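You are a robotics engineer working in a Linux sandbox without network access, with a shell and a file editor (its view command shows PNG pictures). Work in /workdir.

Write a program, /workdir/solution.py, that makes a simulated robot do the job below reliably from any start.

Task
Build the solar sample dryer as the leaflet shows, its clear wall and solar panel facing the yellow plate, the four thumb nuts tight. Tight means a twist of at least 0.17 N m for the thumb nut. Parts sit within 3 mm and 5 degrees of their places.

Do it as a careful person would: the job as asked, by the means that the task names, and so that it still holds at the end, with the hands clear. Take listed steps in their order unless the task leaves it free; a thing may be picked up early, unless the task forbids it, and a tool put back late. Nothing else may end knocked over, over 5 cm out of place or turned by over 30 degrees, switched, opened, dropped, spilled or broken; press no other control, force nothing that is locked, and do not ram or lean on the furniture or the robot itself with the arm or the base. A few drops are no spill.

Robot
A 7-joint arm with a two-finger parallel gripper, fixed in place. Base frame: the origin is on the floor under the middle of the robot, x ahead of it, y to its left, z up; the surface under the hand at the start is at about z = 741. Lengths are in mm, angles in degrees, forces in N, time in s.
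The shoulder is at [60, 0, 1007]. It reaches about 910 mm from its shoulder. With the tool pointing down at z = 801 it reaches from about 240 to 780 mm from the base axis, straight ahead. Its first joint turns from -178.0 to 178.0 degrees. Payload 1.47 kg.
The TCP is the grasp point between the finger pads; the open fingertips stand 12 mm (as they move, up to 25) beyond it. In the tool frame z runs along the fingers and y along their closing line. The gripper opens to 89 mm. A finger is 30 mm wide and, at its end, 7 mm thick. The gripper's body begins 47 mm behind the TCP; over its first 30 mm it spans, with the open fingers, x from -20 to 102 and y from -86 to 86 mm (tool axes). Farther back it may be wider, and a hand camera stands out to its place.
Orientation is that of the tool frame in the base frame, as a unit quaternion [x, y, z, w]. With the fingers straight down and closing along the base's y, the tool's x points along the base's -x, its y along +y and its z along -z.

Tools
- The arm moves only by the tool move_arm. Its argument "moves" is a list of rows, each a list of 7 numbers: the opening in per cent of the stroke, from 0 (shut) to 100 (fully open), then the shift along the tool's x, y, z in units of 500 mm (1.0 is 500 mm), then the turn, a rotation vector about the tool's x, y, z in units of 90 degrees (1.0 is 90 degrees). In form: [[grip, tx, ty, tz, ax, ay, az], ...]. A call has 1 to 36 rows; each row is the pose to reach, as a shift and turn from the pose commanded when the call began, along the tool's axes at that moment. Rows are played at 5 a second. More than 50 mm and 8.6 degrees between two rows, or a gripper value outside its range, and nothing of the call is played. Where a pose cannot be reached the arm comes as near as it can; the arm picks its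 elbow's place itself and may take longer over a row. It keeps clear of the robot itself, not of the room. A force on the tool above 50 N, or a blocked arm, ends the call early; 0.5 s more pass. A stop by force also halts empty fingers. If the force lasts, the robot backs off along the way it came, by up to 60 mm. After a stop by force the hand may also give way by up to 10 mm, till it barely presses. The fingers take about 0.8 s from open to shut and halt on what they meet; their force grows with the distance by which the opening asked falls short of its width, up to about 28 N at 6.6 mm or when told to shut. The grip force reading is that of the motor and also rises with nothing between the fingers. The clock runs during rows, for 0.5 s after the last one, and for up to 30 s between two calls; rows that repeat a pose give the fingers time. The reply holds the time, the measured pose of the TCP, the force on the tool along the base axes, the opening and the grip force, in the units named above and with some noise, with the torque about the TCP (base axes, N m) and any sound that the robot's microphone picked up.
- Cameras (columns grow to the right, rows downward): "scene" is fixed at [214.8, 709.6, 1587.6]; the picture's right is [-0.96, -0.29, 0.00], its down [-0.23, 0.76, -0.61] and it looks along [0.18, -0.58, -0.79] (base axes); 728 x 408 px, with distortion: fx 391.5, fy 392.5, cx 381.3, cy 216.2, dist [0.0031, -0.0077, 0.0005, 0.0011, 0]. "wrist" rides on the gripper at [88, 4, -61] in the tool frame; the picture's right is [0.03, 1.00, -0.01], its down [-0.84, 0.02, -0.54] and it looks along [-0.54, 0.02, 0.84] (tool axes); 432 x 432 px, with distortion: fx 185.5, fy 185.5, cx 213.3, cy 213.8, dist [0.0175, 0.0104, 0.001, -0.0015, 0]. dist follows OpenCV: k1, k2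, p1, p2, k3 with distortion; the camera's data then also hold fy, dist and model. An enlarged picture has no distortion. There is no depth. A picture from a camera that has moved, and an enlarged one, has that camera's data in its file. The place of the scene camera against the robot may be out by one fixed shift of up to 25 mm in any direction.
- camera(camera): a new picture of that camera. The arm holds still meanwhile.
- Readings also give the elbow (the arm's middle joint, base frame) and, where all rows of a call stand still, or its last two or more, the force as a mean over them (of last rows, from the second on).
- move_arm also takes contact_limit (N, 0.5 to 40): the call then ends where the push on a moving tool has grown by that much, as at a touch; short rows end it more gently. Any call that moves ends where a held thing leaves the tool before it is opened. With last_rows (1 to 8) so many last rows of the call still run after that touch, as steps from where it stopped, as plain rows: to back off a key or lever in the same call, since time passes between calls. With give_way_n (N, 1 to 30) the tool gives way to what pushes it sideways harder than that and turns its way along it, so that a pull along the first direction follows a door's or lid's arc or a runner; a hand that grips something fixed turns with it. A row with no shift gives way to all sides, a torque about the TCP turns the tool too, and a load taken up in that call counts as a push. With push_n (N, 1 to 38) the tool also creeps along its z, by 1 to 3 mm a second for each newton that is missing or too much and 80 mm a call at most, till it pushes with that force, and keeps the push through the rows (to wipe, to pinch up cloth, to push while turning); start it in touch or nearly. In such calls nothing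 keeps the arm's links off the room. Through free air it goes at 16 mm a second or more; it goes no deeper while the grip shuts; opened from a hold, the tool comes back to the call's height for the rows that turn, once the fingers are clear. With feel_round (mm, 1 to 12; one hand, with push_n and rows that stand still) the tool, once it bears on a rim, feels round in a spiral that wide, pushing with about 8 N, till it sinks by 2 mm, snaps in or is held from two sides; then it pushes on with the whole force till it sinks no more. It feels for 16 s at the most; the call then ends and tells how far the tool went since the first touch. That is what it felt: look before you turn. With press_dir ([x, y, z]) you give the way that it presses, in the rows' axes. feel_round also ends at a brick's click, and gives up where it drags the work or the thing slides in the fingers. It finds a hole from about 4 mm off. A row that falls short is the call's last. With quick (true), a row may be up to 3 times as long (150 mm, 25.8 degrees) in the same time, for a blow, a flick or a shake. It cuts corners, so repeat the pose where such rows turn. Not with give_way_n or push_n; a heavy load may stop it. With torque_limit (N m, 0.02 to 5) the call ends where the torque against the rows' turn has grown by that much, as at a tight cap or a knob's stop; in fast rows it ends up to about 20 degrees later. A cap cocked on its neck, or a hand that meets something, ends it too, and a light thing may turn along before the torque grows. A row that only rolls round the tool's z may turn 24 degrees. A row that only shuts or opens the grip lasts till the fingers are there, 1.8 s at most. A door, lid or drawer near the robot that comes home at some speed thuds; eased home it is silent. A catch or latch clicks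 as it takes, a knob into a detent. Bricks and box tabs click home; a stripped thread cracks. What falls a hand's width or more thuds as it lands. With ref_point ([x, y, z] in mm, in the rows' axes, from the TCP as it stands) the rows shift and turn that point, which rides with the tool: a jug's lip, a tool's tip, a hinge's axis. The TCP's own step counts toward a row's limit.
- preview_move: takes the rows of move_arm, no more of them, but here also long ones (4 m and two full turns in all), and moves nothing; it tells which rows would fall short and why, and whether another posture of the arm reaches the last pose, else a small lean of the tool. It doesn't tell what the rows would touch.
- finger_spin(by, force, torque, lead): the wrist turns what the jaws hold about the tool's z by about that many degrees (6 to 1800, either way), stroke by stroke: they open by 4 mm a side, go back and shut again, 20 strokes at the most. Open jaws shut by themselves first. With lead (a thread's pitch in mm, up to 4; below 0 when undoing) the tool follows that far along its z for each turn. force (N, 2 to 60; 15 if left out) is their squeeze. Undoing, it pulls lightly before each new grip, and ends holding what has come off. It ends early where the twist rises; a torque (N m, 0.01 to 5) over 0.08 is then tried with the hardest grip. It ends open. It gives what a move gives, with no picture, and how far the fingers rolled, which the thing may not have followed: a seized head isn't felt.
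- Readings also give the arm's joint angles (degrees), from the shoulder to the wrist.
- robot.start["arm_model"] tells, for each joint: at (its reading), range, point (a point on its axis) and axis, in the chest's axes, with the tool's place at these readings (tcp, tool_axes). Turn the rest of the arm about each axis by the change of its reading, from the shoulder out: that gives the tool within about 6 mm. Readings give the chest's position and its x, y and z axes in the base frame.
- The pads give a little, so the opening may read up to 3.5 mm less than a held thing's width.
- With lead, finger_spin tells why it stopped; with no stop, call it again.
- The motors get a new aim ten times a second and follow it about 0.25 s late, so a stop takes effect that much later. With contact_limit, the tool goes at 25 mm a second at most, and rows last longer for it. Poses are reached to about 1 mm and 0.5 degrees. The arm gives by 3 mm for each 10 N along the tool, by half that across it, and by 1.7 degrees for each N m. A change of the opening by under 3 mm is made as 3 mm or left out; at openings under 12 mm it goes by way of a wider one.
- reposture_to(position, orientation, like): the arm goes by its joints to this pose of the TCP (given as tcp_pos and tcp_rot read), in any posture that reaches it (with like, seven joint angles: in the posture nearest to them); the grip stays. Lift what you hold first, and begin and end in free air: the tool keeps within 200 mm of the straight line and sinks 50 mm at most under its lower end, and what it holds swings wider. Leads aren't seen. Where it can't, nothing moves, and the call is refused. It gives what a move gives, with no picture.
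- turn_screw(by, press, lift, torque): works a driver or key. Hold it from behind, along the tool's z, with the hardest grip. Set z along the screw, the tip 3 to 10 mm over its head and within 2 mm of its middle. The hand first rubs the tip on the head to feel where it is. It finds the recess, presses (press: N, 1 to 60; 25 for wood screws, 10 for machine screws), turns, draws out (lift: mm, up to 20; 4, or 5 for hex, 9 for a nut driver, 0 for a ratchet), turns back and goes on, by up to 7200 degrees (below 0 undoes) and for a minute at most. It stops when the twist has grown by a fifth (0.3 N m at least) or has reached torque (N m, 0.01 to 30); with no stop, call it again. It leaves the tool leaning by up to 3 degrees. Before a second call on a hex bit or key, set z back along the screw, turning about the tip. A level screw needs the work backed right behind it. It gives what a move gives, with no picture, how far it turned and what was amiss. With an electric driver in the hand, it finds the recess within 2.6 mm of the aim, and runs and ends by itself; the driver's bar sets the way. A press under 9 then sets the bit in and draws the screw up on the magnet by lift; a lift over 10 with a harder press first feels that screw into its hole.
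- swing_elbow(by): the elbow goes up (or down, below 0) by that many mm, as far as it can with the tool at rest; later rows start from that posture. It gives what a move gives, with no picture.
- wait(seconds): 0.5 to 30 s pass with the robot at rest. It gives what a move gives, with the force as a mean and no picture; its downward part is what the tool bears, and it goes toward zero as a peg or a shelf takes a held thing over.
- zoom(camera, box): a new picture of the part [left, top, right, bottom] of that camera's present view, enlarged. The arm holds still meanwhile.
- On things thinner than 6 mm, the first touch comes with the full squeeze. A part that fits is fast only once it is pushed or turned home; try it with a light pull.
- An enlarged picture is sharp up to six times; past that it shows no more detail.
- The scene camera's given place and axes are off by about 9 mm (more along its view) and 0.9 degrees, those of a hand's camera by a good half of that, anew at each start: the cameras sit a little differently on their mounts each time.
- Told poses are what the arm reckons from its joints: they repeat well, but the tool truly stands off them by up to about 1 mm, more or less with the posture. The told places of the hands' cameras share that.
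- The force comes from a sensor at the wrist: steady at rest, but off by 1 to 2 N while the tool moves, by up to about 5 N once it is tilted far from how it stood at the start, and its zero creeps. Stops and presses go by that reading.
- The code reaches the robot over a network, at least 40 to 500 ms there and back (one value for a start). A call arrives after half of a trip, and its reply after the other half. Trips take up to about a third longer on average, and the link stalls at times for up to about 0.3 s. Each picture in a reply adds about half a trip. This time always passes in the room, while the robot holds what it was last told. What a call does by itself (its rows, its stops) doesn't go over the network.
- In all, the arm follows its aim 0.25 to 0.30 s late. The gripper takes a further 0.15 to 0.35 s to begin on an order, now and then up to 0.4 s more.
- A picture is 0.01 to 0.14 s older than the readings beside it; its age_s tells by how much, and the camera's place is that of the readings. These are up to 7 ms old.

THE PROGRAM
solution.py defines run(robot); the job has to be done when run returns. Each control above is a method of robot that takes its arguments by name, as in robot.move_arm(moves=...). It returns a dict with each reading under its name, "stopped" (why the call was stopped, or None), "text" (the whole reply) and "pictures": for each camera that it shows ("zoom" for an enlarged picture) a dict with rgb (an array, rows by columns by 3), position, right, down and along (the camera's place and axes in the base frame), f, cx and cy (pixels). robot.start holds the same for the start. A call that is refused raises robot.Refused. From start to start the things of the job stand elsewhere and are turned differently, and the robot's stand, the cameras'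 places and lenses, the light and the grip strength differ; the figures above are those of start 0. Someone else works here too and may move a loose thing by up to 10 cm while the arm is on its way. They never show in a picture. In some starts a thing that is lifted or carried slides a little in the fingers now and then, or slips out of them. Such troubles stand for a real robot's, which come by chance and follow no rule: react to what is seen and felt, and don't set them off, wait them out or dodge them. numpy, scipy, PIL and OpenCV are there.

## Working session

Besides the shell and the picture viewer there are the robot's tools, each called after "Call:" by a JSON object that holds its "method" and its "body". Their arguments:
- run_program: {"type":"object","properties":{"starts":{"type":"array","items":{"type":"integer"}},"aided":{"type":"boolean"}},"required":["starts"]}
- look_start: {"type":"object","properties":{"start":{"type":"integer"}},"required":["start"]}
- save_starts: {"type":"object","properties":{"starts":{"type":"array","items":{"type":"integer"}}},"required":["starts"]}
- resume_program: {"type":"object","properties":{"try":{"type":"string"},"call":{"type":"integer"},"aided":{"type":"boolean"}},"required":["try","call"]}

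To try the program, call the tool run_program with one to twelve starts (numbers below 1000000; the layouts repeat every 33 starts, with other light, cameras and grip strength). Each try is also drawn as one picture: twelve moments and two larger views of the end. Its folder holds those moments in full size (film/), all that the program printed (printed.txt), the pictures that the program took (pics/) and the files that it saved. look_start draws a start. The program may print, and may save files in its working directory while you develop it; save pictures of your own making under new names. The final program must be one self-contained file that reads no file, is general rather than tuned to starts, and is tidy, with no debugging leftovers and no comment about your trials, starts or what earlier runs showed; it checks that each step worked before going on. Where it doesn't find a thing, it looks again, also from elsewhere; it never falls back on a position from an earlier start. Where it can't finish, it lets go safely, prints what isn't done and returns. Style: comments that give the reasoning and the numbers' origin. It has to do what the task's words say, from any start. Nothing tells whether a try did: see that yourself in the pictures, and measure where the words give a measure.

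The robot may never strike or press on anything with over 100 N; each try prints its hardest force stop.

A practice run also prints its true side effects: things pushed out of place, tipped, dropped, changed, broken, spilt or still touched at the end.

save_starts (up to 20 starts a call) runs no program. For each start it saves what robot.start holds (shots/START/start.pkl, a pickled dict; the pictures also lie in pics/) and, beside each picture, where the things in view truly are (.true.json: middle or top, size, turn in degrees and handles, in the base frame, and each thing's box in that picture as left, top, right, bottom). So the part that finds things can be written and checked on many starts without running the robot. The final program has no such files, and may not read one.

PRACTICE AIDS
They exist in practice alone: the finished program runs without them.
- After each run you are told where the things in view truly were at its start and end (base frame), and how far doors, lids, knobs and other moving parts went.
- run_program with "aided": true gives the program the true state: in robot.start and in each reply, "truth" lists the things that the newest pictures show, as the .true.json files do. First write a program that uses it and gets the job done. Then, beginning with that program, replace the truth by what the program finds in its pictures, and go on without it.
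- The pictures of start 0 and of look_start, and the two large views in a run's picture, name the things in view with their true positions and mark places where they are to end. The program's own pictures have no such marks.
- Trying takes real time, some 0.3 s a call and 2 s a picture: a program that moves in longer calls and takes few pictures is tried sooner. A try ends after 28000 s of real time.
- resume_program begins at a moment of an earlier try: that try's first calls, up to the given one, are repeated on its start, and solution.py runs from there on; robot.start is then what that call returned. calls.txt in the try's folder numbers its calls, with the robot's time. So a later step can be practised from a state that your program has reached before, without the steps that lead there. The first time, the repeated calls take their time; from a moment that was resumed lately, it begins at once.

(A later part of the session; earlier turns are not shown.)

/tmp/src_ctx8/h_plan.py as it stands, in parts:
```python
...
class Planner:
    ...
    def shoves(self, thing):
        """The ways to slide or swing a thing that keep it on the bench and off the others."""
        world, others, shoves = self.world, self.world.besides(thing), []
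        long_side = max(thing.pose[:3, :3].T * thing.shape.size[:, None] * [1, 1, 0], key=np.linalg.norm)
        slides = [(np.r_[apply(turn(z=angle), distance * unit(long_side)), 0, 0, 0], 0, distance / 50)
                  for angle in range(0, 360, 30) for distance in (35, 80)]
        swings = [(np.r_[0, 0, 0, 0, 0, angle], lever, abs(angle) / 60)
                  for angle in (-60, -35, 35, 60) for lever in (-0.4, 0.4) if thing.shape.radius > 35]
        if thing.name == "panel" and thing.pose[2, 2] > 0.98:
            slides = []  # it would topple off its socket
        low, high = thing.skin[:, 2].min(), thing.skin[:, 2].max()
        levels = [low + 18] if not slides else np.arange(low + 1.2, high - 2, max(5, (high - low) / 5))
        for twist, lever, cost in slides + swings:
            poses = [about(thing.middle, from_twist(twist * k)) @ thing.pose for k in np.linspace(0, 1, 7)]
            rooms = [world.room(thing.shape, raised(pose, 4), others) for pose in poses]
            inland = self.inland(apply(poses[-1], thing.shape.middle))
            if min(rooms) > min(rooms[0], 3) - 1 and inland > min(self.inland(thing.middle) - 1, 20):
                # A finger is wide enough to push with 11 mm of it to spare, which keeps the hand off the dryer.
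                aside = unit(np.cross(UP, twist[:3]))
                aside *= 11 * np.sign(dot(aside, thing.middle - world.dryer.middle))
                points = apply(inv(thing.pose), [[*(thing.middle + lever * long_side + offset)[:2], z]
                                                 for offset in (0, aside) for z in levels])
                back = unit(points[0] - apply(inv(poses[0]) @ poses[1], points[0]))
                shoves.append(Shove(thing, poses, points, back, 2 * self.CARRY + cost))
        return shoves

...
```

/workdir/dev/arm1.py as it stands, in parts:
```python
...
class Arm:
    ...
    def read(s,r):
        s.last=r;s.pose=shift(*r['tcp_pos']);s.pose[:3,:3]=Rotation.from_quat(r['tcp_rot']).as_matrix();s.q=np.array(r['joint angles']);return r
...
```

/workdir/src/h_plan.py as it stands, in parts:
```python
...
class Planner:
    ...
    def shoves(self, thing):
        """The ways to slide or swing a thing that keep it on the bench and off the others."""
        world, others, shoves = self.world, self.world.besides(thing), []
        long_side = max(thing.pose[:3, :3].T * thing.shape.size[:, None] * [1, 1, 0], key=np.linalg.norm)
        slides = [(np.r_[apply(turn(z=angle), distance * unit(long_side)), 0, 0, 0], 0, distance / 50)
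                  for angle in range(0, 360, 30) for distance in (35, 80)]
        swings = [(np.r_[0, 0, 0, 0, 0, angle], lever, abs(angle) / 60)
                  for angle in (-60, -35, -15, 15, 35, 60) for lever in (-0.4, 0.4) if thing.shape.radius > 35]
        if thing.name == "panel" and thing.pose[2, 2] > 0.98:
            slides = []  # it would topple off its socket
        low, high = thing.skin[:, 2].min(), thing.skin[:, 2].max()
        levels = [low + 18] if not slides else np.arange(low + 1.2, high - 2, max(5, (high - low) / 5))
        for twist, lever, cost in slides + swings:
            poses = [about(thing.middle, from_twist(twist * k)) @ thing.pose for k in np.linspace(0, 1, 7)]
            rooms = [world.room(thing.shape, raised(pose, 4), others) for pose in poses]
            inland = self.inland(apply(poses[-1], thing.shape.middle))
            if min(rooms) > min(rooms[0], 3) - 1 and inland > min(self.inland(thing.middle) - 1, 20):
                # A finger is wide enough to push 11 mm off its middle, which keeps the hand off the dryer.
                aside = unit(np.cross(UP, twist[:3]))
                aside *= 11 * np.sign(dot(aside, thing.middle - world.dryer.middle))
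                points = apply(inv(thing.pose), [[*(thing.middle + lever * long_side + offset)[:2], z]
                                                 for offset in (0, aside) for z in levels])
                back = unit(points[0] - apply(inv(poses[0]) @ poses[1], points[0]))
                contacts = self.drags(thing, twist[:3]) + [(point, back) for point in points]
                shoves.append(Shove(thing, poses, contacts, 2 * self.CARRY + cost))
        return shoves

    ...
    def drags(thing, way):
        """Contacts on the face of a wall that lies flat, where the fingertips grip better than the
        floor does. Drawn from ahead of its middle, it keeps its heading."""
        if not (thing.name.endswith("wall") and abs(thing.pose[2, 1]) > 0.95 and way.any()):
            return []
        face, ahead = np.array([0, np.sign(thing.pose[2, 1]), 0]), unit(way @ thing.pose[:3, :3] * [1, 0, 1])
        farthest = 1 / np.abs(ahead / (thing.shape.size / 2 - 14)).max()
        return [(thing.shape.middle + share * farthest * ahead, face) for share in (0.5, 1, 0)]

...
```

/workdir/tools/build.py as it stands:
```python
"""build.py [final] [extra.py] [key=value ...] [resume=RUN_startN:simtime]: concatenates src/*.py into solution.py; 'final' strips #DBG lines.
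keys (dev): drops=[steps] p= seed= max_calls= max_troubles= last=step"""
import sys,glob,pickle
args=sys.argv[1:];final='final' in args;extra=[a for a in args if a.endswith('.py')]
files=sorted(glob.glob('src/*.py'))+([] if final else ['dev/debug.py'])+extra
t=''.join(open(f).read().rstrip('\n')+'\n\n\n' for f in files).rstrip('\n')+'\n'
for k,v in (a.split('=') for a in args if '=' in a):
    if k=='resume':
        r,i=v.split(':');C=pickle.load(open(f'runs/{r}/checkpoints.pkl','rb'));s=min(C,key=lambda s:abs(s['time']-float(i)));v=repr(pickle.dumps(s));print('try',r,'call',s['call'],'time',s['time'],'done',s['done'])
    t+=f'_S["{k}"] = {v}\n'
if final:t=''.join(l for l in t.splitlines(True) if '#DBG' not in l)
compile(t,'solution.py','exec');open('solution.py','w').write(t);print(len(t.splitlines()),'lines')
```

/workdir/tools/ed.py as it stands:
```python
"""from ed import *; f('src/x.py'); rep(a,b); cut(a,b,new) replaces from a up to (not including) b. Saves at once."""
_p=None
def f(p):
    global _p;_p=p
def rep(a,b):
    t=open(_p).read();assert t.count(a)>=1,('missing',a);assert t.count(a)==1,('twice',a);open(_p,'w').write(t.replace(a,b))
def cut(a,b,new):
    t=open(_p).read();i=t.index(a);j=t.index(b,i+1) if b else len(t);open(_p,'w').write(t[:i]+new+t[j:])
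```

```bash
cd /workdir && sed -i 's/for angle in (-60, -35, 35, 60) for lever in (-0.4, 0.4) if thing.shape.radius > 35\]/for angle in (-60, -35, -15, 15, 35, 60) for lever in (-0.4, 0.4) if thing.shape.radius > 35]/' src/h_plan.py && awk 'length>110' src/h_plan.py | grep -v DBG; (V=1 timeout 570 python dev/x_iter.py 037:64:460 > v/f1.txt 2>&1 & timeout 570 python dev/x_iter.py 037:64:395 037:64:570 037:64:800 037:64:1130 > v/f2.txt 2>&1; wait); cat v/f1.txt v/f2.txt | cut -c1-200
```

```text
                  for angle in (-60, -35, -15, 15, 35, 60) for lever in (-0.4, 0.4) if thing.shape.radius > 35]
  at [495. 435. 765.] 107 1.0 -> [505. 402. 765.] plans 0 spot [562. 224. 742.] shoves 4
  at [505. 402. 766.] 107 1.0 -> [539. 412. 766.] plans 0 spot [562. 224. 742.] shoves 3
  at [539. 412. 765.] 108 1.0 -> [505. 402. 765.] plans 0 spot [562. 224. 742.] shoves 5
  at [505. 402. 766.] 108 1.0 -> [539. 413. 766.] plans 0 spot [562. 224. 742.] shoves 4
  at [539. 413. 765.] 108 1.0 -> [505. 402. 765.] plans 0 spot [562. 224. 742.] shoves 5
  at [505. 402. 766.] 108 1.0 -> [539. 413. 766.] plans 0 spot [562. 224. 742.] shoves 3
  at [539. 413. 765.] 108 1.0 -> [505. 402. 765.] plans 0 spot [562. 224. 742.] shoves 5
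  at [505. 402. 766.] 108 1.0 -> [539. 412. 766.] plans 0 spot [562. 224. 742.] shoves 3
  at [538. 413. 765.] 108 1.0 -> [505. 402. 765.] plans 0 spot [562. 224. 742.] shoves 5
037:64:460 [([495.0, 435.0, 765.0], 89, [0.59, 5.38])] ddddddsss 124s
037:64:395 [([478.0, 506.0, 783.0], 116, [0.74, 5.43])] sddddsdsd 129s
037:64:570 [([536.0, 418.0, 766.0], 91, [0.53, 5.71])] ddddddddd 102s
037:64:800 [([544.0, 405.0, 766.0], 89, [0.57, 5.73])] ddddddsss 119s
037:64:1130 [([540.0, 408.0, 766.0], 89, [0.58, 5.73])] ddddddsss 129s
```

```bash
cd /workdir && cp src/h_plan.py bak/h_plan_15.py && PYTHONPATH=tools python - <<'EOF'
from ed import *
f('src/h_plan.py')
rep('contacts = self.drags(thing, twist[:3]) + ','contacts = self.drags(thing, twist[:3] + lever * long_side)[:2 if lever else 3] + ')
rep('for share in (0.5, 1, 0)','for share in (1, 0.5, 0)')
EOF
(V=1 timeout 400 python dev/x_iter.py 037:64:460 > v/f1.txt 2>&1 & timeout 400 python dev/x_iter.py 037:64:800 037:64:1130 > v/f2.txt 2>&1; wait); cat v/f1.txt v/f2.txt | cut -c1-200
```

```text
  at [495. 435. 765.] 107 1.0 -> [505. 402. 765.] plans 0 spot [562. 224. 742.] shoves 4
  at [505. 402. 766.] 107 1.0 -> [539. 412. 766.] plans 0 spot [562. 224. 742.] shoves 3
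  at [539. 412. 765.] 108 1.0 -> [505. 402. 765.] plans 0 spot [562. 224. 742.] shoves 5
  at [505. 402. 766.] 108 1.0 -> [539. 413. 766.] plans 0 spot [562. 224. 742.] shoves 4
  at [539. 413. 765.] 108 1.0 -> [505. 402. 765.] plans 0 spot [562. 224. 742.] shoves 5
  at [505. 402. 766.] 108 1.0 -> [539. 413. 766.] plans 0 spot [562. 224. 742.] shoves 3
  at [539. 413. 765.] 108 1.0 -> [505. 402. 765.] plans 0 spot [562. 224. 742.] shoves 5
  at [505. 402. 766.] 108 1.0 -> [539. 412. 766.] plans 0 spot [562. 224. 742.] shoves 3
  at [538. 413. 765.] 108 1.0 -> [505. 402. 765.] plans 0 spot [562. 224. 742.] shoves 5
037:64:460 [([495.0, 435.0, 765.0], 89, [0.59, 5.38])] dddddssss 121s
037:64:800 [([544.0, 405.0, 766.0], 89, [0.57, 5.73])] ddddssssd 126s
037:64:1130 [([540.0, 408.0, 766.0], 89, [0.58, 5.73])] ddddssssd 121s
```

```bash
cd /workdir && ls && ls bak src && diff bak/h_plan_15.py src/h_plan.py
```

```text
bak
data
dev
pics
runs
shots
solution.py
src
start0
tools
v
bak:
final_v1.py
h_plan_15.py
src_ctx8
src_ctx9

src:
a_base.py
b_shape.py
c_models.py
d_view.py
e_arm.py
f_world.py
g_find.py
h_plan.py
i_look.py
j_job.py
328c328
<                 contacts = self.drags(thing, twist[:3]) + [(point, back) for point in points]
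---
>                 contacts = self.drags(thing, twist[:3] + lever * long_side)[:2 if lever else 3] + [(point, back) for point in points]
340c340
<         return [(thing.shape.middle + share * farthest * ahead, face) for share in (0.5, 1, 0)]
---
>         return [(thing.shape.middle + share * farthest * ahead, face) for share in (1, 0.5, 0)]
```

```bash
cd /workdir && cp bak/h_plan_15.py src/h_plan.py && grep -n "\-60, -35" src/h_plan.py bak/src_ctx9/h_plan.py; sed -n 285,345p src/h_plan.py
```

```text
src/h_plan.py:312:                  for angle in (-60, -35, -15, 15, 35, 60) for lever in (-0.4, 0.4) if thing.shape.radius > 35]
bak/src_ctx9/h_plan.py:303:                  for angle in (-60, -35, 35, 60) for lever in (-0.4, 0.4) if thing.shape.radius > 35]
        turns = np.array([turn(z=side) @ turn(y=-lean) @ pointing_down([0, 0, 0], heading(way) - side + roll)
                          for lean in (0, 8, 15, 22, 30, 40, 50)
                          for side in bearing + np.arange(0, 360, 30 if lean else 360)
                          for roll in range(0, 360, 90)])
        for point, back in shove.contacts:
            tips = [apply(pose, point + 25 * back) for pose in poses]
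            efforts = np.max([effort(shift(*tip) @ turns @ shift(z=-fingertip(0)), 40) for tip in tips], 0)
            for k in np.argsort(efforts)[:np.isfinite(efforts).sum()]:
                path = [self.touch(thing, poses[0], point, turns[k], back, 5)]
                if self.tries(path[0]) > 1:
                    break
                if (np.isfinite(effort(path[0], 40) + self.crowding(path[0], 0, self.world.things))
                        and not self.grazes(thing, point, turns[k], back)):
                    path += [self.touch(thing, pose, point, turns[k], back, -0.5) for pose in poses]
                    if all(np.isfinite(effort(pose, 0) + self.crowding(pose, 0, others)) for pose in path):
                        setback = max(self.setback(path[0], 0), self.setback(path[-1], 0))
                        if np.isfinite(setback):
                            return shove._replace(back=back, path=np.array(path), setback=setback)
        return None

    def shoves(self, thing):
        """The ways to slide or swing a thing that keep it on the bench and off the others."""
        world, others, shoves = self.world, self.world.besides(thing), []
        long_side = max(thing.pose[:3, :3].T * thing.shape.size[:, None] * [1, 1, 0], key=np.linalg.norm)
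        slides = [(np.r_[apply(turn(z=angle), distance * unit(long_side)), 0, 0, 0], 0, distance / 50)
                  for angle in range(0, 360, 30) for distance in (35, 80)]
        swings = [(np.r_[0, 0, 0, 0, 0, angle], lever, abs(angle) / 60)
                  for angle in (-60, -35, -15, 15, 35, 60) for lever in (-0.4, 0.4) if thing.shape.radius > 35]
        if thing.name == "panel" and thing.pose[2, 2] > 0.98:
            slides = []  # it would topple off its socket
        low, high = thing.skin[:, 2].min(), thing.skin[:, 2].max()
        levels = [low + 18] if not slides else np.arange(low + 1.2, high - 2, max(5, (high - low) / 5))
        for twist, lever, cost in slides + swings:
            poses = [about(thing.middle, from_twist(twist * k)) @ thing.pose for k in np.linspace(0, 1, 7)]
            rooms = [world.room(thing.shape, raised(pose, 4), others) for pose in poses]
            inland = self.inland(apply(poses[-1], thing.shape.middle))
            if min(rooms) > min(rooms[0], 3) - 1 and inland > min(self.inland(thing.middle) - 1, 20):
                # A finger is wide enough to push 11 mm off its middle, which keeps the hand off the dryer.
                aside = unit(np.cross(UP, twist[:3]))
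                aside *= 11 * np.sign(dot(aside, thing.middle - world.dryer.middle))
                points = apply(inv(thing.pose), [[*(thing.middle + lever * long_side + offset)[:2], z]
                                                 for offset in (0, aside) for z in levels])
                back = unit(points[0] - apply(inv(poses[0]) @ poses[1], points[0]))
                contacts = self.drags(thing, twist[:3]) + [(point, back) for point in points]
                shoves.append(Shove(thing, poses, contacts, 2 * self.CARRY + cost))
        return shoves

    @staticmethod
    def drags(thing, way):
        """Contacts on the face of a wall that lies flat, where the fingertips grip better than the
        floor does. Drawn from ahead of its middle, it keeps its heading."""
        if not (thing.name.endswith("wall") and abs(thing.pose[2, 1]) > 0.95 and way.any()):
            return []
        face, ahead = np.array([0, np.sign(thing.pose[2, 1]), 0]), unit(way @ thing.pose[:3, :3] * [1, 0, 1])
        farthest = 1 / np.abs(ahead / (thing.shape.size / 2 - 14)).max()
        return [(thing.shape.middle + share * farthest * ahead, face) for share in (0.5, 1, 0)]

    def shoves_of_neighbours(self, thing):
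        """The slides that take a large loose neighbour away from a thing."""
        def apart(other, pose):
            return distances(thing.skin, placed(pose, other.shape.boxes)).min()
```

```bash
cd /workdir && sed -i 's/(-60, -35, -15, 15, 35, 60)/(-60, -35, 35, 60)/' src/h_plan.py && python tools/build.py final && wc solution.py && awk 'length>110' solution.py | head; grep -n "DBG\|truth\|pickle\|open(" solution.py | head; diff <(cat bak/final_v1.py) solution.py
```

```text
2407 lines
  2407  15527 126813 solution.py
377a378,386
> def wall_length(name):
>     return SHORT_WALL if name == "louvred wall" else LONG_WALL
> 
> 
> def on_end(name):
>     """The pose of a full-sized wall that stands on a short edge."""
>     return shift(z=wall_length(name) / 2) @ turn(y=90) @ shift(z=-WALL_HEIGHT / 2)
> 
> 
412,413c421,423
<                (24, (inner, inner + 22), (tip - 66, tip - 42)),
<                (20, (10, inner + 43), (-92, tip - 62))]
---
>                (24, (inner, inner + 22), (tip - 66, tip - 42)),  # the links, measured from pictures
>                (20, (inner + 20, inner + 31), (tip - 66, tip - 53)),
>                (20, (10, 54 + 0.39 * opening), (-92, tip - 62))]
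1211a1222
>         handled = self.let_go is not None and self.let_go.name == name
1213,1214c1224,1226
<             stand, places = "rack", [shift(x, y, RACK_FLOOR) @ turn(x=lean) for y, _ in RACK_SLOTS
<                                      for x in (-2, 0, 2) for lean in ticks(6, 1.5)]
---
>             stand, places = "rack", [shift(x, y, RACK_FLOOR) @ turn(x=lean) @ stance for y, _ in RACK_SLOTS
>                                      for x in (-2, 0, 2) for lean in ticks(6, 1.5)
>                                      for stance in [shift()] + [on_end(name)] * handled]
1222c1234
<         if self.let_go and self.let_go.name == name:  # a rod, a groove or a socket may have guided its fall
---
>         if handled:  # a rod, a groove or a socket may have guided its fall
1322c1334,1338
<         """A thing rests on something and passes through nothing, and more than a rim of it has to show."""
---
>         """A thing rests on something less steep than the leaflet and passes through nothing but a
>         slot, and more than a rim of it has to show."""
>         def room(but):
>             return world.room(thing.shape, thing.pose, [other for other in world.things if other.name != but])
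> 
1324c1340
<         if abs(world.room(thing.shape, thing.pose, world.things)) > 3.5:
---
>         if room("leaflet") > 3.5 or room("rack" if thing.name.endswith("wall") else None) < -3.5:
1423c1439
<     end = (SHORT_WALL if name == "louvred wall" else LONG_WALL) / 2
---
>     end = wall_length(name) / 2
1430c1446
<                    for x in (0, end - 35, end - 12) for floor, cost in ((-7, 3), (-1.9, 4))]],
---
>                    for x in (0, end - 35, end - 12) for floor, cost in ((-7, 3), (-3, 4))]],
1453c1469
< Place = namedtuple("Place", "host pose rims")
---
> Place = namedtuple("Place", "host pose rims cost", defaults=(0,))
1456,1457c1472,1474
< # The thing goes through `poses`, touched from the side `back` of one of `points` (both in its own axes).
< Shove = namedtuple("Shove", "thing poses points back cost path setback", defaults=(None, 0))
---
> # The thing goes through `poses`, touched at one of `contacts`. Each is a point and the way `back`
> # from it, in the thing's own axes.
> Shove = namedtuple("Shove", "thing poses contacts cost back path setback", defaults=(None, None, 0))
1476c1493
<         self.tried = []  # the tool poses at which this step's picks and shoves began
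---
>         self.tried = []  # in this step: where picks and shoves began, and where there was no way on
1514,1518c1531,1535
<         for play, cost in ((15, 0), (6, 2)):
<             opening = min(width + play, STROKE)
<             cost += self.crowding(pose, opening, things)
<             if cost < 3:
<                 break
---
>         cost, opening = np.inf, width
>         for play, risk in ((15, 0), (10, 0.7), (6, 2)):
>             if risk < cost:
>                 option = min(width + play, STROKE)
>                 cost, opening = min((cost, opening), (risk + self.crowding(pose, option, things), option))
1556,1558c1573,1576
<         """Free slots, in which a wall can stand as usual or on its end."""
<         world, size, places = self.world, wall.shape.size, []
<         on_end = shift(z=size[0] / 2) @ turn(y=90) @ shift(*-wall.shape.middle)
---
>         """Free slots, in which a wall can stand as usual or on its end. Their play lets it go in
>         at a lean, though less smoothly, which spares the hand as much of its own lean."""
>         world, places = self.world, []
>         stances = [(turn(x=lean) @ on_end(wall.name), 2 * abs(lean)) for lean in (0, -5, 5)]
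1560,1561c1578,1579
<             slot = scaled(shift(0, y, RACK_FLOOR), world.scale)
<             middle = apply(rack.pose @ slot, wall.shape.middle)
---
>             slot, rims = shift(0, y, RACK_FLOOR), [(RACK_TOP - RACK_FLOOR) * world.scale]
>             middle = apply(rack.pose @ scaled(slot, world.scale), wall.shape.middle)
1563,1564c1581,1582
<                 places += [Place("rack", pose, [(RACK_TOP - RACK_FLOOR) * world.scale])
<                            for pose in [slot @ on_end] + [slot] * int(length * world.scale > size[0])]
---
>                 places += [Place("rack", scaled(slot @ pose, world.scale), rims, cost)
>                            for pose, cost in stances + [(shift(), 0)] * (length > wall_length(wall.name))]
1572c1590
<         block = Shape(self.world.scale, 20, [box(212, 172, (0, ROOF_TOP))])
---
>         block = Shape(self.world.scale, 20, [box(220, 180, (0, ROOF_TOP))])  # 5 mm to spare all round
1589c1607,1613
<         shoves.sort(key=lambda shove: np.linalg.norm(shove.poses[-1][:3, 3] - spot))
---
>         self.tried.append(shift(*thing.middle))
> 
>         def demerit(shove):  # toward open bench, but not back to where it has been
>             end = apply(shove.poses[-1], thing.shape.middle)
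>             return self.tries(shift(*end)), np.linalg.norm(end - spot)
> 
>         shoves.sort(key=demerit)
1607a1632
>         costs[1] += np.array([place.cost for place in places])[:, None, None]
1671,1672c1696,1697
<         thing, poses, back, others = shove.thing, shove.poses, shove.back, self.world.besides(shove.thing)
<         bearing, way = bearing_of(thing.middle)[0], (poses[-1] - poses[0]) @ np.r_[shove.points[0], 1]
---
>         thing, poses, others = shove.thing, shove.poses, self.world.besides(shove.thing)
>         bearing, way = bearing_of(thing.middle)[0], (poses[-1] - poses[0]) @ np.r_[shove.contacts[0][0], 1]
1677c1702
<         for point in shove.points:
---
>         for point, back in shove.contacts:
1683c1708
<                     return None
---
>                     break
1690c1715
<                             return shove._replace(path=np.array(path), setback=setback)
---
>                             return shove._replace(back=back, path=np.array(path), setback=setback)
1716c1741,1742
<                 shoves.append(Shove(thing, poses, points, back, 2 * self.CARRY + cost))
---
>                 contacts = self.drags(thing, twist[:3]) + [(point, back) for point in points]
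>                 shoves.append(Shove(thing, poses, contacts, 2 * self.CARRY + cost))
1718a1745,1754
>     @staticmethod
>     def drags(thing, way):
>         """Contacts on the face of a wall that lies flat, where the fingertips grip better than the
>         floor does. Drawn from ahead of its middle, it keeps its heading."""
>         if not (thing.name.endswith("wall") and abs(thing.pose[2, 1]) > 0.95 and way.any()):
>             return []
>         face, ahead = np.array([0, np.sign(thing.pose[2, 1]), 0]), unit(way @ thing.pose[:3, :3] * [1, 0, 1])
>         farthest = 1 / np.abs(ahead / (thing.shape.size / 2 - 14)).max()
>         return [(thing.shape.middle + share * farthest * ahead, face) for share in (0.5, 1, 0)]
> 
2030a2067
>             self.world.things.remove(thing)
2054,2057c2091,2097
<         self.part_with()
<         self.arm.set_opening(self.carry.openings[1])
<         self.arm.rest()
<         self.arm.line(withdrawn(self.arm.aim, 25), 9)
---
>         arm, part = self.arm, self.part_with()
>         arm.set_opening(self.carry.openings[1])
>         arm.rest()
>         if self.carry.width > STROKE - 10:  # drawn along a wall's edges, the pads would take it with them
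>             face = part.pose[:3, 1]
>             arm.line(shift(*-11 * np.sign(dot(face, arm.aim[:3, 2])) * face) @ arm.aim, 1.2, contact_limit=4)
>         arm.line(withdrawn(arm.aim, 25), 9)
2130a2171
>         slack = 2.3 if place.host == "base" else 8
2144c2185
<                 if self.height_over(place) < (1.2 if delicate and size == 0.9 else 2.3 if place.host else 8):
---
>                 if self.height_over(place) < (1.2 if delicate and size == 0.9 else slack):
2259a2301,2303
>             if move.place.host == "rack":  # it may come to lean either way in its slot
>                 world.things.remove(part)
>                 self.suspect = part.middle
2288,2289c2332,2338
<         self.reach_round(part.pose @ path[0])
<         self.move(list(part.pose @ path), contact_limit=10)
---
>         path = part.pose @ path
>         self.reach_round(path[0])
>         if dot(part.pose[2, :3], shove.back) > 0.9:  # from above: 1.5 mm past the touch, it presses with 5 N
>             self.arm.line(raised(path[1], -3), 1.2, contact_limit=3.5)
>             path = raised(path[1:], self.arm.aim[2, 3] - 1.5 - path[1][2, 3])
>             self.move([path[0]])
>         self.move(list(path), contact_limit=10)
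```

```bash
cd /workdir && cp solution.py bak/final_v2.py && python -c "import ast,sys; ast.parse(open('solution.py').read()); import solution; print('ok')" && python -m pyflakes solution.py 2>&1 | head; df -h /workdir | tail -1
```

```text
ok
python3.13: No module named pyflakes
/dev/vda        252G   18G   65G  22% /
```

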